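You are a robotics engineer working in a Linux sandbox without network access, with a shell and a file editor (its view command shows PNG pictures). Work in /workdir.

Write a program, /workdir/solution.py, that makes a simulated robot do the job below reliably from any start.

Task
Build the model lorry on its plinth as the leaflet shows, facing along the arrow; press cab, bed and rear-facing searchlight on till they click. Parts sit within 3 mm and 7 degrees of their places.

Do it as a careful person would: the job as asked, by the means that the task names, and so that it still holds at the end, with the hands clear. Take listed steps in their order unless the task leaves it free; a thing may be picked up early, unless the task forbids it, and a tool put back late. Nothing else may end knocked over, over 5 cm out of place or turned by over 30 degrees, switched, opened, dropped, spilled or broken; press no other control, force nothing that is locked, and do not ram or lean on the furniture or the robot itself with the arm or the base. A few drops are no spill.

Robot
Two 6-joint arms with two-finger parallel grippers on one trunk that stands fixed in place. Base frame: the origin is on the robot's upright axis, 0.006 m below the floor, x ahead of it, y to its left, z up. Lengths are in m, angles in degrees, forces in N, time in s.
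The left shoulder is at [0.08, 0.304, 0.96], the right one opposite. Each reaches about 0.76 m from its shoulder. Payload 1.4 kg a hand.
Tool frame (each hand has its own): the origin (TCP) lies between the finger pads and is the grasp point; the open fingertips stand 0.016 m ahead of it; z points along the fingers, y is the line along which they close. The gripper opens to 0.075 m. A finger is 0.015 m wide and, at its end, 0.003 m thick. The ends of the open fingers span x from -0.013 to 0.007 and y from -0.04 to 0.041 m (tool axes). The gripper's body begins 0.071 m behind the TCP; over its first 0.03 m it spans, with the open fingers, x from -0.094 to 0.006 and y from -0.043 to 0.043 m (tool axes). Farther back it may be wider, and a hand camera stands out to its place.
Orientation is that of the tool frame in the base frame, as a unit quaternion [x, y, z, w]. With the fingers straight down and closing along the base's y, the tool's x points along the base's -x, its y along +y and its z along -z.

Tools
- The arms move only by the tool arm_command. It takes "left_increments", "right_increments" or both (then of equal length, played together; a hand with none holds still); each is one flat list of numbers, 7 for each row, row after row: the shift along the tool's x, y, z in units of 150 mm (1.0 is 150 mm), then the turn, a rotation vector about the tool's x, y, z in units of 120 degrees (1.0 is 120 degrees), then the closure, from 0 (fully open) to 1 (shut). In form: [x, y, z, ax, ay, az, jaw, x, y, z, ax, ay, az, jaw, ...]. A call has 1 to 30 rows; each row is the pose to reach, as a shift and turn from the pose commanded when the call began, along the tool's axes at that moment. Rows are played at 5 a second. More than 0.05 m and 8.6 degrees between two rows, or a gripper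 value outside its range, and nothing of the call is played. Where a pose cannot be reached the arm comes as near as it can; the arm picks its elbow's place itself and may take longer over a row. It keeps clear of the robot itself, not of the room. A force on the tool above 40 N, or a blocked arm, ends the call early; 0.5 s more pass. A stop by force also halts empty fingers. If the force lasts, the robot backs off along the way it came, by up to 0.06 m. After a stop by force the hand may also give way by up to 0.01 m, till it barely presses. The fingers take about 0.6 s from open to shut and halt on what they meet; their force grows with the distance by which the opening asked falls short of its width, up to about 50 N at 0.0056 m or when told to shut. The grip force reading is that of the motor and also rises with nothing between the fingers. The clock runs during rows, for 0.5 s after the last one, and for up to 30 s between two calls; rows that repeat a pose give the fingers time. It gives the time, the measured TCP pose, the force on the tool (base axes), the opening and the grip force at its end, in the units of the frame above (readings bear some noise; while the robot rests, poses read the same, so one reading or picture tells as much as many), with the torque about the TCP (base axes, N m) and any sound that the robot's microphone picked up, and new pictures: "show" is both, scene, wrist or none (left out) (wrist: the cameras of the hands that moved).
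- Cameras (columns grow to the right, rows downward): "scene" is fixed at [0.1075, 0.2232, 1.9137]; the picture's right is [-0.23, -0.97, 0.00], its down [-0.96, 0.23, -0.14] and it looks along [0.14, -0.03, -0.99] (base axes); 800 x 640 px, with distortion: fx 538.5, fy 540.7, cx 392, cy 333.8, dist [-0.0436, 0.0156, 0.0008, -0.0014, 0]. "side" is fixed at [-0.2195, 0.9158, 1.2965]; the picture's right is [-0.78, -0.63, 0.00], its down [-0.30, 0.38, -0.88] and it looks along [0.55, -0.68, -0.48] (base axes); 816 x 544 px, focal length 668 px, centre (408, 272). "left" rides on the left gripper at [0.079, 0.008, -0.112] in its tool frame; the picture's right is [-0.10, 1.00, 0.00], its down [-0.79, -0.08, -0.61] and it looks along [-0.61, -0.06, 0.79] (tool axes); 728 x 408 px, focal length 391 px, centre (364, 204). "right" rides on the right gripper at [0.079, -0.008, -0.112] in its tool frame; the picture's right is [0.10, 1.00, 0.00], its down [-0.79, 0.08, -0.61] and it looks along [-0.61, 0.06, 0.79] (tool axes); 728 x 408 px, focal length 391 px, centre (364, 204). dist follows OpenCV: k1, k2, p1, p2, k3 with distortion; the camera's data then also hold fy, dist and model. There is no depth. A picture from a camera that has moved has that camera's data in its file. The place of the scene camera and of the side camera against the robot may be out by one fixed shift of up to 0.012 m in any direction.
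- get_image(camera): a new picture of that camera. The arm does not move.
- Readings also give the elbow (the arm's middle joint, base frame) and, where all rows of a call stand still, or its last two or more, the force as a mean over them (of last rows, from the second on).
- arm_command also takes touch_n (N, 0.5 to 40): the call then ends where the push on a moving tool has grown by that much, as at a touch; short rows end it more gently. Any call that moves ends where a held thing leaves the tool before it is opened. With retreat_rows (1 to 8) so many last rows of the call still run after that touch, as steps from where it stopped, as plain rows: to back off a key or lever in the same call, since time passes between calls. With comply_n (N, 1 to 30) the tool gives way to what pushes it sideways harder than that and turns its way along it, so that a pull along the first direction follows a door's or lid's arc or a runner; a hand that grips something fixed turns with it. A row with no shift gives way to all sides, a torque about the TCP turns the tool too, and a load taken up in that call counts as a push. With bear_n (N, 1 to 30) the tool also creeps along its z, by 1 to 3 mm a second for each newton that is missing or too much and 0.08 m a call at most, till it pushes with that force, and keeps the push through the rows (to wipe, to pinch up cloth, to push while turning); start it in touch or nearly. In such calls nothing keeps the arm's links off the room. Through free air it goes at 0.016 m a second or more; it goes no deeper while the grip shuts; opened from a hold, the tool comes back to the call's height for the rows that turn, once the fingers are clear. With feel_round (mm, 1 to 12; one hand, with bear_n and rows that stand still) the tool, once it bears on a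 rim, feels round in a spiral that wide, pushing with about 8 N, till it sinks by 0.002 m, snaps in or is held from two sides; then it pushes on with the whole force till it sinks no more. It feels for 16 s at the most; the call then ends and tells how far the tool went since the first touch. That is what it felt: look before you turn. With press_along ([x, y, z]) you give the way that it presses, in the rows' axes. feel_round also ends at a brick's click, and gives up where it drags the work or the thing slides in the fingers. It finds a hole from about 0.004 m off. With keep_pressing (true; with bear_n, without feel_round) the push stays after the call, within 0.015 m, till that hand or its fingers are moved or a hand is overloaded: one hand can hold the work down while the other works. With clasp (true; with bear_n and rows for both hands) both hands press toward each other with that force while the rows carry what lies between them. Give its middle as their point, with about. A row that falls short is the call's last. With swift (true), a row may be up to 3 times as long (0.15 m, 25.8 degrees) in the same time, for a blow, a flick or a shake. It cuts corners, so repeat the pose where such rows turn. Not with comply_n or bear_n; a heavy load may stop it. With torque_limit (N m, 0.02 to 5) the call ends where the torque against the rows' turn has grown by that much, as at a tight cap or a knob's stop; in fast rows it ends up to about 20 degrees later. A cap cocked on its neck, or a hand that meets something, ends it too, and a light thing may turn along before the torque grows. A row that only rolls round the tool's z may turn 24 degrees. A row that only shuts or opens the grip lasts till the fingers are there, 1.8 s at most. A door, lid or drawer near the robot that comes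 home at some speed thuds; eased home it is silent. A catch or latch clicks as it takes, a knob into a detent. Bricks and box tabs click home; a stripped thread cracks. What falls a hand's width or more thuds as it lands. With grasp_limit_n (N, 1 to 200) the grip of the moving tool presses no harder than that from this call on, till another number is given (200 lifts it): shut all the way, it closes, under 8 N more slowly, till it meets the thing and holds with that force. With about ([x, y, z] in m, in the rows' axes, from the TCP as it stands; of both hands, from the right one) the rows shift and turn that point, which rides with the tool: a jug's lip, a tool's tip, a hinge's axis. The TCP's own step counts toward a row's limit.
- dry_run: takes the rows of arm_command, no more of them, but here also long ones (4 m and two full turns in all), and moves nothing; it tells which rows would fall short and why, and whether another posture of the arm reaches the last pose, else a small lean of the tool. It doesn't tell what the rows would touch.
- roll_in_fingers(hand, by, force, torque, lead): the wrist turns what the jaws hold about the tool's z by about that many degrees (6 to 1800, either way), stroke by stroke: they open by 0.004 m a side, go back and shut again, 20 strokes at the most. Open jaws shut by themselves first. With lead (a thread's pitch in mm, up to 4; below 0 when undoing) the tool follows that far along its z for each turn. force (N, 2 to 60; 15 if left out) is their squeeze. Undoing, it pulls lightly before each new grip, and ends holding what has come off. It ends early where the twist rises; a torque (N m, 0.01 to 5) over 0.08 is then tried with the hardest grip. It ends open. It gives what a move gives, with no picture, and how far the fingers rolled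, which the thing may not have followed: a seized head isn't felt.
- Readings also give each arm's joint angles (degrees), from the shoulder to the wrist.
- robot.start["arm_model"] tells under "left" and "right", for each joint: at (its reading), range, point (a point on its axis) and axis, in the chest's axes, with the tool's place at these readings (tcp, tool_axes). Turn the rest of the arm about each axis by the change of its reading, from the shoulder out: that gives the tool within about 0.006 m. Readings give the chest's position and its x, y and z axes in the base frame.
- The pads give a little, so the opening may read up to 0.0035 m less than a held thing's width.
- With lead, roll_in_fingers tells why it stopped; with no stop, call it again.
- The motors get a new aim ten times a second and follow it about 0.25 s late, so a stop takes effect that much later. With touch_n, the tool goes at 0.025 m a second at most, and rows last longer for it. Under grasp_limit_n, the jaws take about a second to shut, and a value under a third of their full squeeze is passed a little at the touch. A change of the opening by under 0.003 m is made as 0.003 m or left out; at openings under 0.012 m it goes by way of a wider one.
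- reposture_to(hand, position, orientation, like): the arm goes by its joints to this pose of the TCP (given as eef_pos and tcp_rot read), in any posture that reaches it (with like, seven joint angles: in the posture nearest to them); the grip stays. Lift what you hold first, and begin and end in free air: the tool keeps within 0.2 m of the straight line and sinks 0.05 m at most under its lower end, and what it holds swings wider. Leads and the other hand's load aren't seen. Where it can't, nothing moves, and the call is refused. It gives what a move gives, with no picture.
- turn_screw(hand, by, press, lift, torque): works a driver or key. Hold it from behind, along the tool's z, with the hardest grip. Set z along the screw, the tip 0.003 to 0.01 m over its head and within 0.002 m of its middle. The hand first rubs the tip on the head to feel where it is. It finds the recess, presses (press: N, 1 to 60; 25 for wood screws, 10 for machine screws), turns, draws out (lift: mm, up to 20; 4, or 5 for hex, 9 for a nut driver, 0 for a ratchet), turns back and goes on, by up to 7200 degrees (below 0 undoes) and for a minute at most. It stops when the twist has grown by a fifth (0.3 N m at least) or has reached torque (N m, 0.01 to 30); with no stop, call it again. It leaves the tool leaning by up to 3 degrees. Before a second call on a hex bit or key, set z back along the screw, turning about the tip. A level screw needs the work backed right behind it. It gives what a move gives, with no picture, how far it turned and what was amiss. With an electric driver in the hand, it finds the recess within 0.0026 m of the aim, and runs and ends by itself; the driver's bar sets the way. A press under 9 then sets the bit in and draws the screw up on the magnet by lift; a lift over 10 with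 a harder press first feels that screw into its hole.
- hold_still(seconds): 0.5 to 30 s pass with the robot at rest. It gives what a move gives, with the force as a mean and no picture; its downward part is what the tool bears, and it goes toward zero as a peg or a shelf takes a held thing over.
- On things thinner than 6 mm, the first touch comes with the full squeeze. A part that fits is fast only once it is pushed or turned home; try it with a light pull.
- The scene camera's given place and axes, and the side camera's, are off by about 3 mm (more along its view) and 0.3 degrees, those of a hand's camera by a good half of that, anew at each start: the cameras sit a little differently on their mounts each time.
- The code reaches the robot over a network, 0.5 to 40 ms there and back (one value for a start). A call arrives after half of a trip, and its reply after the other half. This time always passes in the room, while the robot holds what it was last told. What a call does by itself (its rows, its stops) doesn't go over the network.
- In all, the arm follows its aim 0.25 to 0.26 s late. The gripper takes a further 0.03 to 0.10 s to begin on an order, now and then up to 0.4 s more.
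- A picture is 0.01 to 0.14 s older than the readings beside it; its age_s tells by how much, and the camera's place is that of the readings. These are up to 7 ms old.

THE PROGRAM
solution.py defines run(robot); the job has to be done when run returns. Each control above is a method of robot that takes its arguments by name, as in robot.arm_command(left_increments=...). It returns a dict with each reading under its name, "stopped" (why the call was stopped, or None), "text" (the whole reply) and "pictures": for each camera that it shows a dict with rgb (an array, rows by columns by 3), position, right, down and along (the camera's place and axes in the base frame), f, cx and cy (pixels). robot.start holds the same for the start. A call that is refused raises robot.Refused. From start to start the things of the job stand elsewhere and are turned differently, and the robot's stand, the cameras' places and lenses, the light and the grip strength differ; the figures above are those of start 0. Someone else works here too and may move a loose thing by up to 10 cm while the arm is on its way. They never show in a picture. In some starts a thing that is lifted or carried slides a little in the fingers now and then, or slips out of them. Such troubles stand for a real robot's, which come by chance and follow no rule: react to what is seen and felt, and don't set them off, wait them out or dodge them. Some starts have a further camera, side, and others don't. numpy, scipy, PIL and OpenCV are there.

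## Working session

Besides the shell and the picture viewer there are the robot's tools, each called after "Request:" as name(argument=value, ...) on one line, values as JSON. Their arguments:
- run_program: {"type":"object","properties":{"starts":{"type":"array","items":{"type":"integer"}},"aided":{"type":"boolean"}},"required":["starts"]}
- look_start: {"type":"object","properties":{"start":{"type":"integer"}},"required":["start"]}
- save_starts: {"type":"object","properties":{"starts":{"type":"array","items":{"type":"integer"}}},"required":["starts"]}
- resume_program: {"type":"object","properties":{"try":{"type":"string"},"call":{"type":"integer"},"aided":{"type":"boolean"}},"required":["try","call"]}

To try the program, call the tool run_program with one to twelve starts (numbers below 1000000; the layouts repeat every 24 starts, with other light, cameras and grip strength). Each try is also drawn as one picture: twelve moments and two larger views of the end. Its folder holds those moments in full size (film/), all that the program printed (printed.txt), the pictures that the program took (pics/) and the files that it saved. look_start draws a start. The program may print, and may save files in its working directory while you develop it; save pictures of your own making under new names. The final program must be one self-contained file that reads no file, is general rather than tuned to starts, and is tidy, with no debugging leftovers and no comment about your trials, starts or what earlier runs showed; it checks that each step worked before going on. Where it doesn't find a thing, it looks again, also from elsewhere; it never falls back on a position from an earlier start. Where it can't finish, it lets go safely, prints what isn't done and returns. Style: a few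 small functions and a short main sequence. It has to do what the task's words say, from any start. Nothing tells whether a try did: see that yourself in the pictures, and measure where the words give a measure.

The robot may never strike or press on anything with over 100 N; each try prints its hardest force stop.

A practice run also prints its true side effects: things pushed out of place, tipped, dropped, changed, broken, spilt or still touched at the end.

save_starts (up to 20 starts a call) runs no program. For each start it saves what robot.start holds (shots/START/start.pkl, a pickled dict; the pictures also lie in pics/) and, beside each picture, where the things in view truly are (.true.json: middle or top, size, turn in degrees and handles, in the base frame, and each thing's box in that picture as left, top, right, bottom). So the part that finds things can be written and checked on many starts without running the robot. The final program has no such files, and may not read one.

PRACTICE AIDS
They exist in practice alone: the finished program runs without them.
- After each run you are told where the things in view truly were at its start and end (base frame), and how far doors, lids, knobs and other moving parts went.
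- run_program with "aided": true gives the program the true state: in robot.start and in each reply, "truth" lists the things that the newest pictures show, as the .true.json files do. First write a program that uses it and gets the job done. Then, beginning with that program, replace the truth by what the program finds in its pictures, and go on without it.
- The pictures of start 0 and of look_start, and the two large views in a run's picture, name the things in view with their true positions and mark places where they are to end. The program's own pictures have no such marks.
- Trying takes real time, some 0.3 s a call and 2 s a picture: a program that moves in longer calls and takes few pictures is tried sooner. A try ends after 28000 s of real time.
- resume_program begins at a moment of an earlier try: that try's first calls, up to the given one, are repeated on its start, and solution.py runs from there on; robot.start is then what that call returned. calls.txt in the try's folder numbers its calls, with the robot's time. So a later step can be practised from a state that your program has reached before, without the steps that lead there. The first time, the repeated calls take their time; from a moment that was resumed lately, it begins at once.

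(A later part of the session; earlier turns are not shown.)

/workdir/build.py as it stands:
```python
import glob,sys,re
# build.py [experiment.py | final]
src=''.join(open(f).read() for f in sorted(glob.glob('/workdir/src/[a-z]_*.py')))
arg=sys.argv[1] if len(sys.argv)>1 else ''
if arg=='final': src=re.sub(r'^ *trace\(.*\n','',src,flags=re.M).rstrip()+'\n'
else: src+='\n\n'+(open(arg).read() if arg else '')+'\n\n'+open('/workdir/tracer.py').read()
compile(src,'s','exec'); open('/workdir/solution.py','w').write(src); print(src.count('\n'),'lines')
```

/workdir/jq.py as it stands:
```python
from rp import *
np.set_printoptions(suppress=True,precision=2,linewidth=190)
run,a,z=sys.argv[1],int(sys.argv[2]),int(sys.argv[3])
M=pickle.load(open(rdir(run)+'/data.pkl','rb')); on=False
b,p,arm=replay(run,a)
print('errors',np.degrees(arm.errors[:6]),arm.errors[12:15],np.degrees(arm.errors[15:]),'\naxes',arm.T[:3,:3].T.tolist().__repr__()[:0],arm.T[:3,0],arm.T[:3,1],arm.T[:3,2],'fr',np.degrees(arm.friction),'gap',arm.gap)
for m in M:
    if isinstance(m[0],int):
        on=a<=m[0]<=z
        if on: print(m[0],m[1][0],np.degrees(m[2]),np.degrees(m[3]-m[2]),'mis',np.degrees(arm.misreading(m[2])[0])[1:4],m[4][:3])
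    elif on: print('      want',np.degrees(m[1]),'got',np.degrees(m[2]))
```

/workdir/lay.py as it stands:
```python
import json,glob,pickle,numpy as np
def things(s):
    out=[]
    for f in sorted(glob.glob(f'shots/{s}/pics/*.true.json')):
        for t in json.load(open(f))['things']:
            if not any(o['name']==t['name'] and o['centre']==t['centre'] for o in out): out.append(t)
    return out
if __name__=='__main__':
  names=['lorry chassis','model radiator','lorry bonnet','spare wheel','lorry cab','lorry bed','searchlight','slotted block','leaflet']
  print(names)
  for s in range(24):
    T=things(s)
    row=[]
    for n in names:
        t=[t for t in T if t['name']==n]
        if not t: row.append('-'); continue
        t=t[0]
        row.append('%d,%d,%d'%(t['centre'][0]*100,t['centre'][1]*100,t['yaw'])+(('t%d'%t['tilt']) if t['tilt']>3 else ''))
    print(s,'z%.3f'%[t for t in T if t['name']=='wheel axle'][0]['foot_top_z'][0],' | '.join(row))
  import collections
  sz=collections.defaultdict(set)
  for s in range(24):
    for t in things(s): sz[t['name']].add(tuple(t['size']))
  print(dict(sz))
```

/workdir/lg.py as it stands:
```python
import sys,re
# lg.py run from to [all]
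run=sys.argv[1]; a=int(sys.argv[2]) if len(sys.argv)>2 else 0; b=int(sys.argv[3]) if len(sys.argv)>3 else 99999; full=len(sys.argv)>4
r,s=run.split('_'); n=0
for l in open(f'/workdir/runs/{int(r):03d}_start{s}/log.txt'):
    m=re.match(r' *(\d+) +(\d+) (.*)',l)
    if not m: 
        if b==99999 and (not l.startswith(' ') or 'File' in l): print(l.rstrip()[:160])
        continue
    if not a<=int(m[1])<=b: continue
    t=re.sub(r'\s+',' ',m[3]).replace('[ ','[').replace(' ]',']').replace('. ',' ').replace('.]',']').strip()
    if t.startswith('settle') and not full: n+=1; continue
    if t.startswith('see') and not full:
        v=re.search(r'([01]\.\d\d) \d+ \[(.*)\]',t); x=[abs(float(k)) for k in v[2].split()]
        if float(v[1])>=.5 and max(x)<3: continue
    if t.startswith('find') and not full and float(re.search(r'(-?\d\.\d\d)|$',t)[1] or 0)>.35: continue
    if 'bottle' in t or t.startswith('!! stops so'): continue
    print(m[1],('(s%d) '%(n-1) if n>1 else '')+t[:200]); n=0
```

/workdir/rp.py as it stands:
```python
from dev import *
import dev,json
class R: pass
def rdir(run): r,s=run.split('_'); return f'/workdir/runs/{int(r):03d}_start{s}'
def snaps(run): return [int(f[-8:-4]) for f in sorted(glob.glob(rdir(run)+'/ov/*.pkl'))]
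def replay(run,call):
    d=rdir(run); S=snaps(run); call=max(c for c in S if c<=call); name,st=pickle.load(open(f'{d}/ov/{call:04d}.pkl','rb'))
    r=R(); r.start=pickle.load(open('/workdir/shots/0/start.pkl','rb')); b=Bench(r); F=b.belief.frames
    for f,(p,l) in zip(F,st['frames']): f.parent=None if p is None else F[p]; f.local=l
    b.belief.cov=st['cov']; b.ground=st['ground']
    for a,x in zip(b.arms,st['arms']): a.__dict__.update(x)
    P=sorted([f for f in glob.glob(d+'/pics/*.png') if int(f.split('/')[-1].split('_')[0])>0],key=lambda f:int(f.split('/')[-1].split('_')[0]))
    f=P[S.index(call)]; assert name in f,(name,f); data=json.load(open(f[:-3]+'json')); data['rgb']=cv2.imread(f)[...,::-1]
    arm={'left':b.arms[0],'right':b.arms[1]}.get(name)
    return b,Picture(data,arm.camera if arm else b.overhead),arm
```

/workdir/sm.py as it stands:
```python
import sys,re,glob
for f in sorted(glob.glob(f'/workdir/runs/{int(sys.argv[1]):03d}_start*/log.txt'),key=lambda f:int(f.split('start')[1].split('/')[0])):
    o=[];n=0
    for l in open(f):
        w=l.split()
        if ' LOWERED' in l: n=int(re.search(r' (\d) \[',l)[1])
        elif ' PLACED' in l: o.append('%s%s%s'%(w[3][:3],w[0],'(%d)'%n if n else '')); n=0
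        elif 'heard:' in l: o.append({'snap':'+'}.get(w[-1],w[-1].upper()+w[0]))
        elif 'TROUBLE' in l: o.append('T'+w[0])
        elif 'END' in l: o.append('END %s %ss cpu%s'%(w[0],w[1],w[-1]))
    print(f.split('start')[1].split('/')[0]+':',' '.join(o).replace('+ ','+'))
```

Request:
run_program(starts=[3004,2404,2419,3010,3011,3012,3013,3014,3015,3016,3017,3018])

```text
start 3004: the program ran to its end; ended at 1593 s after 1454 calls; force stops 0; side effects: none; picture: runs/045_start3004/film.png
truly, at the start (base frame, m): wheel axle middle [0.392, -0.114, 0.766], turned -122.0 degrees; wheel axle middle [0.751, 0.241, 0.766], turned 173.0 degrees; wheel axle middle [0.618, 0.121, 0.766], turned 24.0 degrees; lorry chassis middle [0.536, 0.345, 0.763], turned -84.0 degrees; model radiator middle [0.416, -0.482, 0.765], turned 94.0 degrees; lorry bonnet middle [0.637, -0.17, 0.763], turned -136.0 degrees; spare wheel middle [0.485, 0.128, 0.752], turned -151.0 degrees; side board middle [0.505, -0.342, 0.767], turned -90.0 degrees; side board middle [0.541, -0.342, 0.767], turned -90.0 degrees; tail board middle [0.577, -0.343, 0.767], turned -90.0 degrees; lorry cab middle [0.52, -0.471, 0.769], turned 157.0 degrees; lorry bed middle [0.399, -0.26, 0.77], turned -65.0 degrees; searchlight middle [0.295, -0.419, 0.763], turned -113.0 degrees; slotted block middle [0.541, -0.342, 0.754], turned -90.0 degrees
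truly, at the end (base frame, m): wheel axle middle [0.532, -0.167, 0.781], turned -101.0 degrees; wheel axle middle [0.541, -0.119, 0.78], turned 79.0 degrees; wheel axle middle [0.564, -0.005, 0.78], turned 79.0 degrees; lorry chassis middle [0.549, -0.076, 0.792], turned -101.0 degrees; model radiator middle [0.569, 0.024, 0.82], turned -101.0 degrees; lorry bonnet middle [0.562, -0.008, 0.818], turned -101.0 degrees; spare wheel middle [0.533, -0.159, 0.824], turned -158.0 degrees; side board middle [0.498, -0.131, 0.831], turned 79.0 degrees; side board middle [0.576, -0.145, 0.831], turned 79.0 degrees; tail board middle [0.526, -0.194, 0.831], turned -11.0 degrees; lorry cab middle [0.554, -0.053, 0.834], turned -100.0 degrees; lorry bed middle [0.537, -0.141, 0.826], turned -101.0 degrees; searchlight middle [0.541, -0.12, 0.863], turned -101.0 degrees
Setback: the grip on the axle failed
Setback: the grip on the axle failed
The lorry is built.

start 2404: the program ran to its end; ended at 1548 s after 1360 calls; force stops 0; side effects: none; picture: runs/045_start2404/film.png
truly, at the start (base frame, m): wheel axle middle [0.392, -0.114, 0.769], turned -122.0 degrees; wheel axle middle [0.751, 0.241, 0.769], turned 173.0 degrees; wheel axle middle [0.618, 0.121, 0.769], turned 24.0 degrees; lorry chassis middle [0.536, 0.345, 0.766], turned -84.0 degrees; model radiator middle [0.416, -0.482, 0.768], turned 94.0 degrees; lorry bonnet middle [0.637, -0.17, 0.766], turned -136.0 degrees; spare wheel middle [0.485, 0.128, 0.755], turned -151.0 degrees; side board middle [0.505, -0.342, 0.77], turned -90.0 degrees; side board middle [0.541, -0.342, 0.77], turned -90.0 degrees; tail board middle [0.577, -0.343, 0.77], turned -90.0 degrees; lorry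 cab middle [0.52, -0.471, 0.772], turned 157.0 degrees; lorry bed middle [0.399, -0.26, 0.773], turned -65.0 degrees; searchlight middle [0.295, -0.419, 0.766], turned -113.0 degrees; slotted block middle [0.541, -0.342, 0.757], turned -90.0 degrees
truly, at the end (base frame, m): wheel axle middle [0.533, -0.165, 0.783], turned -101.0 degrees; wheel axle middle [0.542, -0.118, 0.783], turned 79.0 degrees; wheel axle middle [0.564, -0.004, 0.783], turned 79.0 degrees; lorry chassis middle [0.55, -0.074, 0.795], turned -101.0 degrees; model radiator middle [0.569, 0.026, 0.823], turned -101.0 degrees; lorry bonnet middle [0.563, -0.006, 0.821], turned -101.0 degrees; spare wheel middle [0.533, -0.156, 0.827], turned -164.0 degrees; side board middle [0.499, -0.129, 0.834], turned 79.0 degrees; side board middle [0.577, -0.143, 0.834], turned 79.0 degrees; tail board middle [0.526, -0.192, 0.834], turned -11.0 degrees; lorry cab middle [0.554, -0.051, 0.836], turned -101.0 degrees; lorry bed middle [0.537, -0.138, 0.829], turned -101.0 degrees; searchlight middle [0.541, -0.117, 0.865], turned -101.0 degrees
Setback: the chassis is not where it was
The lorry is built.

start 2419: the program ran to its end; ended at 1450 s after 1358 calls; force stops 0; side effects: none; picture: runs/045_start2419/film.png
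truly, at the start (base frame, m): wheel axle middle [0.639, -0.016, 0.759], turned -96.0 degrees; wheel axle middle [0.458, 0.056, 0.759], turned -95.0 degrees; wheel axle middle [0.623, 0.158, 0.759], turned -26.0 degrees; lorry chassis middle [0.462, 0.261, 0.755], turned -119.0 degrees; model radiator middle [0.566, -0.327, 0.758], turned -94.0 degrees; lorry bonnet middle [0.277, -0.555, 0.756], turned -22.0 degrees; spare wheel middle [0.367, -0.075, 0.745], turned 84.0 degrees; side board middle [0.489, -0.412, 0.76], turned -125.0 degrees; side board middle [0.518, -0.432, 0.76], turned -125.0 degrees; tail board middle [0.548, -0.453, 0.76], turned -125.0 degrees; lorry cab middle [0.47, -0.572, 0.762], turned -120.0 degrees; lorry bed middle [0.364, -0.413, 0.763], turned 32.0 degrees; searchlight middle [0.374, -0.241, 0.756], turned -5.0 degrees; slotted block middle [0.518, -0.432, 0.746], turned -125.0 degrees
truly, at the end (base frame, m): wheel axle middle [0.536, -0.086, 0.773], turned -102.0 degrees; wheel axle middle [0.501, -0.247, 0.773], turned -103.0 degrees; wheel axle middle [0.511, -0.2, 0.773], turned -103.0 degrees; lorry chassis middle [0.521, -0.157, 0.784], turned -103.0 degrees; model radiator middle [0.543, -0.057, 0.813], turned -102.0 degrees; lorry bonnet middle [0.536, -0.089, 0.811], turned 77.0 degrees; spare wheel middle [0.501, -0.239, 0.816], turned -88.0 degrees; side board middle [0.545, -0.227, 0.823], turned 77.0 degrees; side board middle [0.467, -0.209, 0.823], turned -103.0 degrees; tail board middle [0.493, -0.273, 0.823], turned -13.0 degrees; lorry cab middle [0.526, -0.134, 0.826], turned -102.0 degrees; lorry bed middle [0.506, -0.22, 0.818], turned -103.0 degrees; searchlight middle [0.511, -0.199, 0.855], turned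 -103.0 degrees
The lorry is built.

start 3010: the program ran to its end; ended at 1901 s after 1761 calls; force stops 0; side effects: none; picture: runs/045_start3010/film.png
truly, at the start (base frame, m): wheel axle middle [0.466, 0.401, 0.765], turned 25.0 degrees; wheel axle middle [0.329, 0.168, 0.765], turned -84.0 degrees; wheel axle middle [0.363, 0.601, 0.765], turned 3.0 degrees; lorry chassis middle [0.231, 0.4, 0.761], turned -82.0 degrees; model radiator middle [0.444, -0.199, 0.764], turned -77.0 degrees; lorry bonnet middle [0.375, 0.087, 0.762], turned 86.0 degrees; spare wheel middle [0.238, 0.118, 0.751], turned -53.0 degrees; side board middle [0.559, -0.129, 0.766], turned -69.0 degrees; side board middle [0.593, -0.116, 0.766], turned -69.0 degrees; tail board middle [0.626, -0.103, 0.766], turned -69.0 degrees; lorry cab middle [0.448, -0.093, 0.767], turned 18.0 degrees; lorry bed middle [0.313, -0.091, 0.769], turned 132.0 degrees; searchlight middle [0.476, -0.279, 0.761], turned -147.0 degrees
truly, at the end (base frame, m): wheel axle middle [0.47, 0.083, 0.779], turned -81.0 degrees; wheel axle middle [0.444, 0.244, 0.779], turned -81.0 degrees; wheel axle middle [0.463, 0.13, 0.779], turned -81.0 degrees; lorry chassis middle [0.455, 0.174, 0.79], turned -80.0 degrees; model radiator middle [0.438, 0.275, 0.819], turned -81.0 degrees; lorry bonnet middle [0.444, 0.242, 0.817], turned 99.0 degrees; spare wheel middle [0.468, 0.091, 0.822], turned 76.0 degrees; side board middle [0.426, 0.106, 0.829], turned -80.0 degrees; side board middle [0.505, 0.119, 0.829], turned -80.0 degrees; tail board middle [0.475, 0.056, 0.829], turned 9.0 degrees; lorry cab middle [0.451, 0.197, 0.832], turned -80.0 degrees; lorry bed middle [0.466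, 0.109, 0.824], turned -80.0 degrees; searchlight middle [0.462, 0.13, 0.861], turned -80.0 degrees
Setback: the left arm was stopped: stopped in row 8 (left hand): the held thing left the tool; the commanded pose is now the measured one
Setback: the right arm was stopped: stopped in row 25 (right hand): the held thing left the tool; the commanded pose is now the measured one
Setback: the fingers do not get round the tail board
The lorry is built.

start 3011: the program ran to its end; ended at 1491 s after 1350 calls; force stops 0; side effects: none; picture: runs/045_start3011/film.png
truly, at the start (base frame, m): wheel axle middle [0.432, 0.287, 0.76], turned -105.0 degrees; wheel axle middle [0.317, 0.368, 0.76], turned 86.0 degrees; wheel axle middle [0.541, 0.412, 0.76], turned -7.0 degrees; lorry chassis middle [0.28, 0.195, 0.756], turned 80.0 degrees; model radiator middle [0.52, -0.094, 0.759], turned 51.0 degrees; lorry bonnet middle [0.333, -0.312, 0.757], turned -93.0 degrees; spare wheel middle [0.535, 0.245, 0.746], turned -65.0 degrees; side board middle [0.394, -0.235, 0.761], turned -111.0 degrees; side board middle [0.427, -0.248, 0.761], turned -111.0 degrees; tail board middle [0.461, -0.261, 0.761], turned -111.0 degrees; lorry cab middle [0.298, -0.169, 0.762], turned -157.0 degrees; lorry bed middle [0.269, -0.012, 0.764], turned -169.0 degrees; searchlight middle [0.396, -0.081, 0.757], turned -154.0 degrees; slotted block middle [0.427, -0.248, 0.747], turned -111.0 degrees; leaflet middle [0.687, 0.097, 0.871], turned -92.0 degrees
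truly, at the end (base frame, m): wheel axle middle [0.427, 0.164, 0.774], turned 90.0 degrees; wheel axle middle [0.426, -0.001, 0.774], turned -90.0 degrees; wheel axle middle [0.426, 0.048, 0.774], turned -90.0 degrees; lorry chassis middle [0.426, 0.092, 0.785], turned -90.0 degrees; model radiator middle [0.427, 0.194, 0.814], turned -91.0 degrees; lorry bonnet middle [0.427, 0.161, 0.812], turned -90.0 degrees; spare wheel middle [0.426, 0.008, 0.817], turned -92.0 degrees; side board middle [0.465, 0.028, 0.824], turned -90.0 degrees; side board middle [0.386, 0.029, 0.824], turned -90.0 degrees; tail board middle [0.425, -0.027, 0.824], turned 180.0 degrees; lorry cab middle [0.426, 0.115, 0.827], turned -90.0 degrees; lorry bed middle [0.426, 0.026, 0.819], turned -90.0 degrees; searchlight middle [0.426, 0.048, 0.856], turned -90.0 degrees
The lorry is built.

start 3012: the program ran to its end; ended at 1573 s after 1483 calls; force stops 0; side effects: none; picture: runs/045_start3012/film.png
truly, at the start (base frame, m): wheel axle middle [0.538, 0.208, 0.758], turned -167.0 degrees; wheel axle middle [0.55, 0.337, 0.758], turned -37.0 degrees; wheel axle middle [0.426, 0.373, 0.758], turned 85.0 degrees; lorry chassis middle [0.355, 0.078, 0.755], turned -99.0 degrees; model radiator middle [0.297, -0.525, 0.757], turned 84.0 degrees; lorry bonnet middle [0.738, -0.313, 0.755], turned 96.0 degrees; spare wheel middle [0.615, 0.069, 0.744], turned -104.0 degrees; side board middle [0.589, -0.285, 0.759], turned -108.0 degrees; side board middle [0.623, -0.296, 0.759], turned -108.0 degrees; tail board middle [0.658, -0.307, 0.759], turned -108.0 degrees; lorry cab middle [0.492, -0.472, 0.761], turned -40.0 degrees; lorry bed middle [0.308,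 -0.304, 0.762], turned 100.0 degrees; searchlight middle [0.514, -0.337, 0.755], turned -90.0 degrees
truly, at the end (base frame, m): wheel axle middle [0.503, 0.049, 0.772], turned 85.0 degrees; wheel axle middle [0.488, -0.114, 0.772], turned -95.0 degrees; wheel axle middle [0.492, -0.066, 0.772], turned -95.0 degrees; lorry chassis middle [0.496, -0.023, 0.784], turned -95.0 degrees; model radiator middle [0.505, 0.079, 0.812], turned -96.0 degrees; lorry bonnet middle [0.502, 0.046, 0.81], turned 85.0 degrees; spare wheel middle [0.487, -0.106, 0.815], turned -119.0 degrees; side board middle [0.53, -0.089, 0.822], turned -95.0 degrees; side board middle [0.45, -0.081, 0.822], turned 85.0 degrees; tail board middle [0.485, -0.141, 0.822], turned -5.0 degrees; lorry cab middle [0.498, 0.001, 0.825], turned -96.0 degrees; lorry bed middle [0.49, -0.088, 0.817], turned -95.0 degrees; searchlight middle [0.492, -0.066, 0.854], turned -95.0 degrees
The lorry is built.

start 3013: the program ran to its end; ended at 1566 s after 1470 calls; force stops 0; side effects: none; picture: runs/045_start3013/film.png
truly, at the start (base frame, m): wheel axle middle [0.602, 0.16, 0.766], turned 22.0 degrees; wheel axle middle [0.541, 0.416, 0.766], turned -170.0 degrees; wheel axle middle [0.423, 0.374, 0.766], turned 148.0 degrees; lorry chassis middle [0.306, 0.339, 0.762], turned -83.0 degrees; model radiator middle [0.594, -0.037, 0.765], turned -32.0 degrees; lorry bonnet middle [0.341, 0.071, 0.763], turned -141.0 degrees; spare wheel middle [0.345, 0.174, 0.752], turned 50.0 degrees; side board middle [0.464, -0.26, 0.767], turned -87.0 degrees; side board middle [0.5, -0.259, 0.767], turned -87.0 degrees; tail board middle [0.536, -0.257, 0.767], turned -87.0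 degrees; lorry cab middle [0.696, -0.295, 0.768], turned 83.0 degrees; lorry bed middle [0.377, -0.117, 0.77], turned 19.0 degrees; searchlight middle [0.448, -0.39, 0.762], turned -155.0 degrees; slotted block middle [0.5, -0.259, 0.753], turned -87.0 degrees
truly, at the end (base frame, m): wheel axle middle [0.486, 0.144, 0.78], turned 93.0 degrees; wheel axle middle [0.492, 0.028, 0.78], turned 93.0 degrees; wheel axle middle [0.495, -0.02, 0.78], turned 93.0 degrees; lorry chassis middle [0.49, 0.072, 0.791], turned -86.0 degrees; model radiator middle [0.483, 0.175, 0.82], turned -86.0 degrees; lorry bonnet middle [0.485, 0.141, 0.818], turned -86.0 degrees; spare wheel middle [0.495, -0.011, 0.823], turned -36.0 degrees; side board middle [0.453, 0.007, 0.83], turned -86.0 degrees; side board middle [0.533, 0.012, 0.83], turned -86.0 degrees; tail board middle [0.497, -0.047, 0.83], turned -176.0 degrees; lorry cab middle [0.488, 0.096, 0.833], turned -86.0 degrees; lorry bed middle [0.494, 0.007, 0.825], turned -86.0 degrees; searchlight middle [0.492, 0.028, 0.862], turned -86.0 degrees
The lorry is built.

start 3014: the program ran to its end; ended at 1635 s after 1520 calls; force stops 0; side effects: none; picture: runs/045_start3014/film.png
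truly, at the start (base frame, m): wheel axle middle [0.476, 0.592, 0.764], turned -67.0 degrees; wheel axle middle [0.418, 0.419, 0.764], turned -177.0 degrees; wheel axle middle [0.257, 0.635, 0.764], turned -27.0 degrees; lorry chassis middle [0.292, 0.357, 0.761], turned -92.0 degrees; model radiator middle [0.441, -0.351, 0.763], turned 157.0 degrees; lorry bonnet middle [0.612, -0.221, 0.761], turned -2.0 degrees; spare wheel middle [0.512, -0.023, 0.75], turned -51.0 degrees; side board middle [0.498, -0.121, 0.765], turned -101.0 degrees; side board middle [0.534, -0.128, 0.765], turned -101.0 degrees; tail board middle [0.569, -0.135, 0.765], turned -101.0 degrees; lorry cab middle [0.323, -0.192, 0.767], turned 83.0 degrees; lorry bed middle [0.322, 0.121, 0.768], turned 175.0 degrees; searchlight middle [0.314, -0.085, 0.761], turned 74.0 degrees; leaflet middle [0.676, 0.265, 0.876], turned -98.0 degrees; slotted block middle [0.534, -0.128, 0.752], turned -101.0 degrees
truly, at the end (base frame, m): wheel axle middle [0.469, 0.098, 0.778], turned -81.0 degrees; wheel axle middle [0.444, 0.261, 0.778], turned 99.0 degrees; wheel axle middle [0.461, 0.146, 0.778], turned -81.0 degrees; lorry chassis middle [0.454, 0.189, 0.79], turned -81.0 degrees; model radiator middle [0.439, 0.29, 0.818], turned -81.0 degrees; lorry bonnet middle [0.444, 0.258, 0.816], turned 99.0 degrees; spare wheel middle [0.467, 0.107, 0.821], turned -68.0 degrees; side board middle [0.503, 0.134, 0.828], turned -81.0 degrees; side board middle [0.425, 0.121, 0.828], turned -81.0 degrees; tail board middle [0.472, 0.071, 0.828], turned -171.0 degrees; lorry cab middle [0.451, 0.212, 0.831], turned -81.0 degrees; lorry bed middle [0.464, 0.124, 0.823], turned -81.0 degrees; searchlight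 middle [0.461, 0.146, 0.86], turned -82.0 degrees
The lorry is built.

start 3015: the program ran to its end; ended at 1612 s after 1436 calls; force stops 0; side effects: none; picture: runs/045_start3015/film.png
truly, at the start (base frame, m): wheel axle middle [0.429, 0.083, 0.767], turned -23.0 degrees; wheel axle middle [0.727, 0.232, 0.767], turned -117.0 degrees; wheel axle middle [0.603, 0.126, 0.767], turned 25.0 degrees; lorry chassis middle [0.398, 0.393, 0.764], turned -114.0 degrees; model radiator middle [0.371, -0.481, 0.766], turned 29.0 degrees; lorry bonnet middle [0.588, -0.222, 0.764], turned -13.0 degrees; spare wheel middle [0.363, 0.188, 0.753], turned 53.0 degrees; side board middle [0.476, -0.336, 0.768], turned -111.0 degrees; side board middle [0.51, -0.348, 0.768], turned -111.0 degrees; tail board middle [0.544, -0.361, 0.768], turned -111.0 degrees; lorry cab middle [0.338, -0.289, 0.77], turned -38.0 degrees; lorry bed middle [0.385, -0.056, 0.772], turned 70.0 degrees; searchlight middle [0.43, -0.175, 0.765], turned -70.0 degrees; slotted block middle [0.51, -0.348, 0.755], turned -111.0 degrees
truly, at the end (base frame, m): wheel axle middle [0.525, 0.051, 0.781], turned 82.0 degrees; wheel axle middle [0.508, -0.064, 0.781], turned -98.0 degrees; wheel axle middle [0.501, -0.112, 0.782], turned 82.0 degrees; lorry chassis middle [0.514, -0.02, 0.793], turned -99.0 degrees; model radiator middle [0.53, 0.081, 0.821], turned -99.0 degrees; lorry bonnet middle [0.525, 0.048, 0.819], turned 81.0 degrees; spare wheel middle [0.501, -0.103, 0.825], turned 25.0 degrees; side board middle [0.545, -0.089, 0.832], turned -98.0 degrees; side board middle [0.465, -0.077, 0.832], turned -99.0 degrees; tail board middle [0.496, -0.138,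 0.832], turned 172.0 degrees; lorry cab middle [0.518, 0.003, 0.835], turned -98.0 degrees; lorry bed middle [0.505, -0.085, 0.827], turned -98.0 degrees; searchlight middle [0.508, -0.064, 0.864], turned -98.0 degrees
The lorry is built.

start 3016: the program ran to its end; ended at 1532 s after 1408 calls; force stops 0; side effects: none; picture: runs/045_start3016/film.png
truly, at the start (base frame, m): wheel axle middle [0.57, 0.233, 0.766], turned 145.0 degrees; wheel axle middle [0.465, 0.222, 0.766], turned 23.0 degrees; wheel axle middle [0.604, 0.358, 0.766], turned 11.0 degrees; lorry chassis middle [0.334, 0.277, 0.762], turned -81.0 degrees; model radiator middle [0.536, -0.178, 0.765], turned 163.0 degrees; lorry bonnet middle [0.402, -0.159, 0.763], turned -92.0 degrees; spare wheel middle [0.367, 0.111, 0.752], turned 170.0 degrees; side board middle [0.534, -0.302, 0.767], turned -111.0 degrees; side board middle [0.568, -0.314, 0.767], turned -111.0 degrees; tail board middle [0.602, -0.327, 0.767], turned -111.0 degrees; lorry cab middle [0.379, -0.405, 0.769], turned -145.0 degrees; lorry bed middle [0.339, -0.003, 0.77], turned 22.0 degrees; searchlight middle [0.552, -0.428, 0.763], turned -132.0 degrees; slotted block middle [0.568, -0.314, 0.753], turned -111.0 degrees
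truly, at the end (base frame, m): wheel axle middle [0.505, -0.102, 0.78], turned 91.0 degrees; wheel axle middle [0.501, 0.062, 0.78], turned -89.0 degrees; wheel axle middle [0.504, -0.055, 0.78], turned -89.0 degrees; lorry chassis middle [0.502, -0.011, 0.792], turned -89.0 degrees; model radiator middle [0.5, 0.092, 0.82], turned -89.0 degrees; lorry bonnet middle [0.501, 0.059, 0.818], turned -88.0 degrees; spare wheel middle [0.504, -0.094, 0.823], turned 143.0 degrees; side board middle [0.544, -0.073, 0.83], turned -89.0 degrees; side board middle [0.464, -0.074, 0.83], turned -89.0 degrees; tail board middle [0.504, -0.129, 0.83], turned -179.0 degrees; lorry cab middle [0.502, 0.013, 0.833], turned -88.0 degrees; lorry bed middle [0.504, -0.076, 0.825], turned -89.0 degrees; searchlight middle [0.504, -0.055, 0.862], turned -89.0 degrees
The lorry is built.

start 3017: the program ran to its end; ended at 1541 s after 1338 calls; force stops 0; side effects: none; picture: runs/045_start3017/film.png
truly, at the start (base frame, m): wheel axle middle [0.515, 0.211, 0.764], turned -100.0 degrees; wheel axle middle [0.672, 0.279, 0.764], turned 51.0 degrees; wheel axle middle [0.629, 0.39, 0.764], turned 104.0 degrees; lorry chassis middle [0.353, 0.407, 0.761], turned -100.0 degrees; model radiator middle [0.255, -0.367, 0.763], turned -162.0 degrees; lorry bonnet middle [0.428, -0.372, 0.761], turned 146.0 degrees; spare wheel middle [0.358, 0.036, 0.75], turned -109.0 degrees; side board middle [0.369, -0.233, 0.765], turned -76.0 degrees; side board middle [0.404, -0.225, 0.765], turned -76.0 degrees; tail board middle [0.439, -0.216, 0.765], turned -76.0 degrees; lorry cab middle [0.235, -0.219, 0.767], turned 157.0 degrees; lorry bed middle [0.264, -0.07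, 0.768], turned 0.0 degrees; searchlight middle [0.34, -0.369, 0.761], turned 6.0 degrees; slotted block middle [0.404, -0.225, 0.752], turned -76.0 degrees; leaflet middle [0.731, -0.029, 0.876], turned -106.0 degrees
truly, at the end (base frame, m): wheel axle middle [0.473, 0.112, 0.778], turned -102.0 degrees; wheel axle middle [0.439, -0.049, 0.778], turned -102.0 degrees; wheel axle middle [0.449, -0.002, 0.778], turned 78.0 degrees; lorry chassis middle [0.458, 0.042, 0.79], turned -102.0 degrees; model radiator middle [0.479, 0.142, 0.818], turned -102.0 degrees; lorry bonnet middle [0.472, 0.109, 0.816], turned -102.0 degrees; spare wheel middle [0.439, -0.041, 0.821], turned 48.0 degrees; side board middle [0.406, -0.011, 0.828], turned 77.0 degrees; side board middle [0.484, -0.028, 0.828], turned 77.0 degrees; tail board middle [0.432, -0.075, 0.828], turned -13.0 degrees; lorry cab middle [0.463, 0.065, 0.831], turned -103.0 degrees; lorry bed middle [0.444, -0.022, 0.823], turned -103.0 degrees; searchlight middle [0.449, -0.002, 0.86], turned -103.0 degrees
The lorry is built.

start 3018: the program ran to its end; ended at 1604 s after 1526 calls; force stops 0; side effects: none; picture: runs/045_start3018/film.png
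truly, at the start (base frame, m): wheel axle middle [0.631, 0.179, 0.758], turned 67.0 degrees; wheel axle middle [0.561, 0.279, 0.758], turned 86.0 degrees; wheel axle middle [0.595, 0.424, 0.758], turned 112.0 degrees; lorry chassis middle [0.422, 0.114, 0.754], turned 75.0 degrees; model radiator middle [0.564, -0.175, 0.757], turned -52.0 degrees; lorry bonnet middle [0.297, 0.017, 0.755], turned -81.0 degrees; spare wheel middle [0.631, 0.026, 0.744], turned -151.0 degrees; side board middle [0.518, -0.3, 0.759], turned -104.0 degrees; side board middle [0.553, -0.308, 0.759], turned -104.0 degrees; tail board middle [0.588, -0.317, 0.759], turned -104.0 degrees; lorry cab middle [0.34, -0.345, 0.761], turned 52.0 degrees; lorry bed middle [0.309, -0.2, 0.762], turned 148.0 degrees; searchlight middle [0.296, -0.053, 0.755], turned 91.0 degrees; slotted block middle [0.553, -0.308, 0.745], turned -104.0 degrees
truly, at the end (base frame, m): wheel axle middle [0.519, 0.047, 0.772], turned 77.0 degrees; wheel axle middle [0.483, -0.113, 0.772], turned 77.0 degrees; wheel axle middle [0.494, -0.066, 0.772], turned 77.0 degrees; lorry chassis middle [0.503, -0.023, 0.783], turned -103.0 degrees; model radiator middle [0.526, 0.077, 0.812], turned -103.0 degrees; lorry bonnet middle [0.519, 0.045, 0.81], turned 77.0 degrees; spare wheel middle [0.484, -0.105, 0.815], turned 50.0 degrees; side board middle [0.527, -0.093, 0.822], turned -103.0 degrees; side board middle [0.45, -0.075, 0.822], turned 77.0 degrees; tail board middle [0.476, -0.139, 0.822], turned -13.0 degrees; lorry cab middle [0.508, 0.0, 0.825], turned -103.0 degrees; lorry bed middle [0.488, -0.086, 0.817], turned -103.0 degrees; searchlight middle [0.493, -0.065, 0.854], turned -103.0 degrees
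The lorry is built.
```

```bash
cd /workdir && python3 sm.py 45; grep -h "gripped .* 13.8 " runs/045_*/log.txt | awk '{printf "%s ", $4}'; echo; grep -h "PLACED axle" runs/045_*/log.txt | cut -c50-130 | awk 'NR%4==0' | head -10; for s in 3004 3010; do grep -B1 "TROUBLE" runs/045_start$s/log.txt | cut -c1-170; done; python3 - <<'E'
import glob,re,numpy as np
for r in ('043','044','045'):
    n=[];first=[]
    for f in glob.glob(f'/workdir/runs/{r}_*/log.txt'):
        L=open(f).read().split('\n'); s=sum('settle' in l for l in L); g=sum('gripped' in l for l in L); n.append(s/g)
    print(r,np.round(np.mean(n),1))
E
```

```text
2404: axl92 axl141 axl192 T242 cha301 bon349 rad410 +cab489 +bed558 spa605 sid659 sid707 tai758 +sea807 END 818 1323s cpu93
2419: axl89 axl142 axl186 cha250 bon310 rad370 +cab430 +bed484 spa533 sid603 sid655 tai705 sea770 +sea795 END 807 1279s cpu88
3004: T72 T96 axl159 axl201 axl251 cha341 bon394 rad451 +cab528 +bed592 spa639 sid705 sid759 tai809 +sea859 END 870 1369s cpu93
3010: axl95 axl154(1) T176 axl224 cha273 bon322 rad374 +cab498 +bed557 spa607 T639 sid740 sid815 T853 tai908 +sea965 END 1025 1655s cpu194
3011: axl104 axl150 axl197 cha248 bon295 rad378 +cab443 +bed503 spa553 sid620 sid676 tai724 +sea779 END 804 1267s cpu88
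3012: axl86 axl136 axl179 cha236 bon287 rad359 +cab457 +bed514 spa574 sid672 sid724 tai776 +sea831 END 884 1509s cpu195
3013: axl117 axl162 axl217 cha269 bon323 rad379 +cab486 +bed566 spa613 sid690 sid743 tai792 +sea844 END 869 1343s cpu93
3014: axl92 axl141 axl187 cha241 bon332 rad424 +cab507 +bed561 spa613 sid677 sid745 tai793 +sea888 END 899 1404s cpu98
3015: axl87 axl141 axl183 cha231 bon273 rad364 +cab473 +bed561 spa610 sid668 sid719 tai770 +sea854 END 865 1366s cpu100
3016: axl107 axl156 axl199 cha257 bon305 rad364 +cab420 +bed486 spa547 sid611 sid676 tai727 +sea820 END 838 1263s cpu84
3017: axl105(1) axl160 axl211 cha261 bon308 rad388 +cab442 +bed498 spa551 sid606 sid653 tai707 +sea791 END 806 1336s cpu91
3018: axl131 axl174 axl227 cha307 bon360 rad462 +cab518 +bed576 spa625 sid699 sid752 tai801 +sea882 END 904 1403s cpu92
13.1 13.0 13.0 13.0 13.0 13.0 21.0 21.0 12.9 12.9 12.9 12.9 12.9 12.9 12.9 12.9 12.9 12.9 12.8 12.8 12.8 13.0 13.0 13.0 13.0 12.9 12.9 13.0 13.0 13.2 13.2 13.0 12.9 12.9 13.0 13.0 
] lorry False [-1.2  0.4  0.3 -0.   0.6 -0. ]
] lorry False [1.9 0.3 0.3 0.2 1.  0.4]
] lorry False [ 1.3 -0.   0.3 -0.1 -0.3  0.3]
] lorry False [ 1.1  0.5  0.4 -0.  -0.4 -0.1]
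] lorry False [ 0.6  0.2 -0.   0.  -0.5  0.1]
] lorry False [-0.1 -0.   0.1  0.2 -0.5 -0.9]
] lorry False [ 0.1  0.3  0.1  0.1 -0.4 -0.5]
] lorry False [ 0.2  0.3  0.   0.1  0.1 -0.2]
] lorry False [-1.7  0.3  0.4  0.  -0.5  0.1]
  72  194 gripped 21.0 13.8 [ 0.4 -0.4 -0.4  0.  -1.6  0.1]
  72  194 TROUBLE the grip on the axle failed
--
  96  222 gripped 21.0 13.8 [-0.   0.5  0.   0.8  1.  -0.6]
  96  222 TROUBLE the grip on the axle failed
 176  326   !! stopped in row 8 (left hand): the held thing left the tool; the commanded pose is now the measured one
 176  326 TROUBLE the left arm was stopped: stopped in row 8 (left hand): the held thing left the tool; the commanded pose is now the measured one
--
 639 1141   !! stopped in row 25 (right hand): the held thing left the tool; the commanded pose is now the measured one
 639 1141 TROUBLE the right arm was stopped: stopped in row 25 (right hand): the held thing left the tool; the commanded pose is now the measured one
--
 852 1398     settle [ 2.9  0.9  2.5  0.   0.2 -0. ]
 853 1399 TROUBLE the fingers do not get round the tail board
043 16.4
044 17.0
045 14.4
```

```bash
cd /workdir && python3 lg.py 45_3010 154 177 | cut -c1-150;  python3 lg.py 45_3010 607 690 | grep -v "see" | cut -c1-150; python3 lg.py 45_3010 816 875 all | grep -v "see . \(chassis\|bonnet\|radiator\|bed\|spare\|side\)" | cut -c1-150 | head -70
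```

```text
154 PLACED axle [[True, True], [True, True]] lorry False [-0.1 -1.1 1.4 0.2 -0.1 -0.1]
165 PLAN axle 8.8 [('l', 13.8, 10)]
175 (s4) gripped 12.9 13.8 [-0.1 0.2 1.1 0.1 -0.2 0]
176 !! stopped in row 8 (left hand): the held thing left the tool; the commanded pose is now the measured one
176 TROUBLE the left arm was stopped: stopped in row 8 (left hand): the held thing left the tool; the commanded pose is now the measured one
607 PLACED spare wheel [[True, True], [True, True]] lorry [0.7 1 -0.1] [-0.1 0.8 0.6 -0.7 -0.6 -0.1]
620 SHIFT slotted block 41.66 19
627 (s2) doubted
636 (s6) gripped 59.2 60 [0.3 -0.1 1.6 0.9 -0.1 -0.2]
638 LOW 0 -30
639 !! stopped in row 25 (right hand): the held thing left the tool; the commanded pose is now the measured one
639 TROUBLE the right arm was stopped: stopped in row 25 (right hand): the held thing left the tool; the commanded pose is now the measured one
654 find r tail board 0.10 0.08 [458.7 -25 754.7] [0 1 -0]
654 find r side board 0.07 0.05 [443.5 -47.7 764.1] [0 1 0]
654 find r side board 0.16 0.14 [429.9 -90.1 763.5] [-0 1 -0]
654 doubted
654 doubted
666 find r tail board 0.09 0.09 [461.9 -27.3 753.3] [0 1 0]
666 find r side board 0.10 0.10 [430.2 -88.2 763.6] [0 1 0]
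666 find r side board 0.02 0.02 [448.2 -48.5 754.4] [0 1 0]
666 PLAN side board 6.8 [('l', 5, 20)]
828 find r slotted block 0.50 0.35 0.14 [440.4 -59.1 743.8] [-0 0 1]
828 see r slotted block 0.58 620 [0.5 -0.2 -0.7 -0.6 -0.1 -0.3]
828 find r tail board 0.10 0.09 [458.1 -28.6 754.9] [0 1 0]
828 see r tail board 0.75 126 [-0.1 -1.8 -0.1 8.5 -4.2 -0.3]
828 PLAN tail board 8.6 [('l', 5, 10)]
834 see l slotted block 0.47 546 [0.4 1.9 0.2 -0.7 0.1 -0.2]
834 see l tail board 0.60 234 [-0.4 -0.2 -0 0.3 -0.2 0.4]
835 settle [0.6 1.1 1.1 -0.1 0.1 -0.1]
836 settle [0.3 0.1 0.3 -0.1 0.1 -0.1]
837 doubted
837 see l slotted block 0.48 639 [-1.6 -1.6 -0.3 -1.2 0.4 -0.3]
837 see l tail board 0.61 223 [-0 -0.6 0.3 0.9 -0.6 0.2]
838 settle [1.3 -0.6 2.1 -0 -0 0.2]
839 settle [2 0.1 2.4 -0.1 0.1 -0.1]
840 settle [2 0.7 2.5 -0.2 0.1 0.1]
841 settle [1.8 0.6 2.1 -0.2 0.1 -0]
842 settle [-0.7 -0.2 -0.5 -0.1 -0.2 -0]
843 see l slotted block 0.49 569 [1 0.7 -0 -0.3 0 -0]
843 see l tail board 0.52 255 [0.2 0.2 0.1 -0.2 0.1 0.2]
843 settle [-1 0.7 -0.5 -0 -0.3 -0.1]
844 settle [2.7 1.5 1.7 -0.1 0.2 0]
845 settle [2 0.5 1.8 0.1 0.1 -0.1]
846 settle [2 0.7 2.1 0.1 0.1 -0]
847 settle [2.4 0.7 2.5 0.1 0.1 -0]
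848 settle [4.9 1.6 4.5 -0 0.4 -0]
849 settle [3.9 1.2 3.5 0 0.3 -0]
850 settle [3.3 1 2.5 0 0.3 -0]
851 settle [2.1 0.8 1.3 0.1 0.2 0.1]
852 settle [2.9 0.9 2.5 0 0.2 -0]
853 TROUBLE the fingers do not get round the tail board
870 find r slotted block 0.47 0.39 0.38 [440.6 -58.9 743.9] [-0 0 1]
870 see r slotted block 0.55 654 [0.4 -0.2 -0.5 -0.4 -0.3 -0]
870 find r tail board 0.10 0.06 [459.6 -28.6 754.4] [0 1 -0]
870 see r tail board 0.77 172 [0.1 0.1 0.4 3.3 -1.6 0.6]
870 PLAN tail board 10.3 [('r', 5, 30)]
873 see r slotted block 0.66 680 [-0.1 0.1 -0.9 -0.5 -0.2 0]
873 see r tail board 0.81 190 [-0.3 0.2 0.3 -2 1 -0.4]
873 settle [-0.9 3 -0.6 0.7 -0.3 -0.1]
874 settle [0.7 -0.8 -0.2 0.4 0.3 -0]
875 settle [0.3 -0.8 -0.2 0.4 0.2 -0.1]
```

```bash
cd /workdir && python3 jq.py 45_3010 837 853 | cut -c1-170
```

```text
errors [-0.04 -0.01  0.43  1.62  0.14 -2.85] [ 8.7   3.27 -0.2 ] [ 0.11 -0.63 -0.05] 
axes  [-0.88  0.44 -0.17] [ 0.45  0.89 -0.01] [ 0.15 -0.09 -0.98] fr [0.55 1.92 1.34 0.86 0.91 0.87] gap 18.2
838 l [-39.74  65.33  47.    55.28  -1.17 -10.71] [-0.3  -0.67  1.93 -1.4  -0.25  0.35] mis [ 1.99 -3.22  3.52] [-4.8  4.9 -1. ]
839 l [-39.91  65.32  46.83  55.13  -1.21 -10.12] [-0.25 -0.22  1.67 -1.11 -0.12 -0.16] mis [ 1.99 -3.21  3.53] [-6.   4.9 -0.8]
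      want [-0.22  0.    1.11 -0.89  0.    0.3 ] got [-0.17 -0.01 -0.17 -0.15 -0.04  0.59]
840 l [-39.8   65.31  46.82  55.11  -0.91 -10.58] [-0.32 -0.23  1.71 -1.11 -0.22  0.15] mis [ 2.   -3.23  3.54] [-5.8  4.1 -1.2]
      want [ 0.    0.    1.3  -0.74  0.23 -0.38] got [ 0.11 -0.   -0.01 -0.02  0.3  -0.46]
841 l [-39.88  65.37  46.93  55.06  -0.99 -10.29] [-0.14 -0.29  1.59 -1.06 -0.09  0.08] mis [ 1.98 -3.21  3.53] [ 4.2 -3.1  0.4]
      want [ 0.    0.    1.32 -0.73  0.    0.29] got [-0.08  0.06  0.12 -0.05 -0.08  0.3 ]
842 l [-39.8   65.36  48.29  54.41  -0.94 -10.31] [-0.29 -0.22  0.15 -0.34 -0.22  0.11] mis [ 1.91 -3.07  3.45] [-4.5  3.8 -1.2]
      want [ 0.    0.    1.11 -0.62  0.    0.  ] got [ 0.07 -0.01  1.35 -0.65  0.05 -0.03]
844 l [-39.72  65.31  47.17  54.35  -1.29 -10.68] [-0.3  -0.18  1.19 -0.33 -0.36  0.22] mis [ 1.98 -3.2   3.52] [ 1.4 -1.2 -0.7]
      want [ 0.    0.   -0.31  0.   -0.54 -0.24] got [ 0.09 -0.05 -1.11 -0.06 -0.35 -0.37]
845 l [-39.77  65.31  47.19  54.78  -1.52 -10.38] [-0.16 -0.24  1.32 -0.82 -0.17  0.03] mis [ 1.97 -3.18  3.51] [-4.4  4.6 -1.6]
      want [ 0.    0.    0.95  0.   -0.19  0.22] got [-0.06  0.    0.02  0.43 -0.22  0.3 ]
846 l [-39.79  65.38  47.01  54.93  -1.4  -10.6 ] [-0.2  -0.3   1.46 -0.96 -0.32  0.05] mis [ 1.98 -3.2   3.52] [-1.2  0.8 -0.6]
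      want [ 0.    0.    0.91 -0.42  0.   -0.27] got [-0.02  0.07 -0.18  0.15  0.12 -0.22]
847 l [-39.8   65.36  46.82  55.05  -1.42 -10.61] [-0.2  -0.22  1.59 -1.06 -0.18  0.09] mis [ 1.99 -3.22  3.53] [-1.   1.1 -0.5]
      want [ 0.    0.    1.02 -0.52  0.    0.  ] got [-0.01 -0.02 -0.2   0.12 -0.02 -0.  ]
848 l [-39.81  65.35  45.87  55.2   -1.41 -10.6 ] [-0.2  -0.23  2.54 -1.22 -0.21  0.08] mis [ 2.05 -3.34  3.59] [-2.2  1.7 -0.1]
      want [ 0.    0.    1.23 -0.64  0.    0.  ] got [-0.01 -0.01 -0.94  0.16  0.01  0.01]
849 l [-39.8   65.32  46.42  54.92  -1.41 -10.59] [-0.23 -0.2   2.01 -0.9  -0.19  0.08] mis [ 2.02 -3.27  3.56] [-1.5  0.8  0.7]
      want [ 0.    0.    2.19 -0.76  0.    0.  ] got [ 0.02 -0.03  0.54 -0.28 -0.01  0.01]
850 l [-39.73  65.34  46.83  54.62  -1.39 -10.58] [-0.28 -0.25  1.64 -0.64 -0.23 -0.02] mis [ 2.   -3.23  3.54] [-4.6  4.4 -0.5]
      want [ 0.    0.    1.68 -0.52  0.   -0.09] got [ 0.07  0.02  0.41 -0.3   0.03  0.01]
851 l [-39.69  65.31  47.39  54.4   -1.38 -10.83] [-0.26 -0.21  1.06 -0.45 -0.2   0.23] mis [ 1.96 -3.17  3.51] [-6.4  6.2 -0.6]
      want [ 0.    0.    1.25 -0.22  0.   -0.1 ] got [ 0.05 -0.02  0.57 -0.22  0.   -0.25]
852 l [-39.77  65.33  46.83  54.82  -1.42 -10.49] [-0.13 -0.25  1.61 -0.87 -0.17 -0.02] mis [ 1.99 -3.23  3.53] [-6.1  4.6 -0.7]
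      want [0.   0.   0.68 0.   0.   0.24] got [-0.08  0.02 -0.56  0.42 -0.03  0.34]
853 l [-39.82  65.36  46.79  54.81  -1.42 -10.82] [-0.17 -0.26  1.7  -0.89 -0.2   0.23] mis [ 1.99 -3.23  3.53] [-1.5  1.3 -0.5]
      want [ 0.    0.    1.26 -0.44  0.   -0.17] got [-0.05  0.03 -0.05 -0.01 -0.   -0.33]
```

```bash
cd /workdir && python3 build.py; head -20 stand2.py | cut -c1-200
```

```text
2335 lines
from lay import things
import numpy as np,glob,re
def P(s): return {x['name']:(np.array(x['centre'])*1000,x['yaw']) for x in things(s) if x['name'] not in('wheel axle','side board')}
S=sorted(int(d.split('/')[1]) for d in glob.glob('shots/*')); V=[]
for L in range(24):
    a=P(L); o={}
    for s in S:
        if s%24==L:
            b=P(s); k=[n for n in a if n in b and n not in('leaflet','paint bottle','slotted block')]; d=np.r_[np.mean([b[n][0]-a[n][0] for n in k],0)[:2],(b['lorry chassis'][1]-a['lorry chassis'][1]+
            far=max(min(np.hypot(x['centre'][0]*1000-60,x['centre'][1]*1000-y) for y in(300,-300)) for x in things(s) if x['name'] not in('leaflet','paint bottle'))
            key=next((q for q in o if np.abs(d-q[:3]).max()<4),tuple(d.round().astype(int).tolist())+(far,)); o.setdefault(key,[]).append(s)
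    print(L,*['%d,%d,%d°,r%d:%dx(%d)'%(*k,len(v),v[0]) for k,v in o.items()]); V+=[v[0] for v in o.values()]
print(len(S),len(V)); open('variants.txt','w').write(' '.join(map(str,V)))
```

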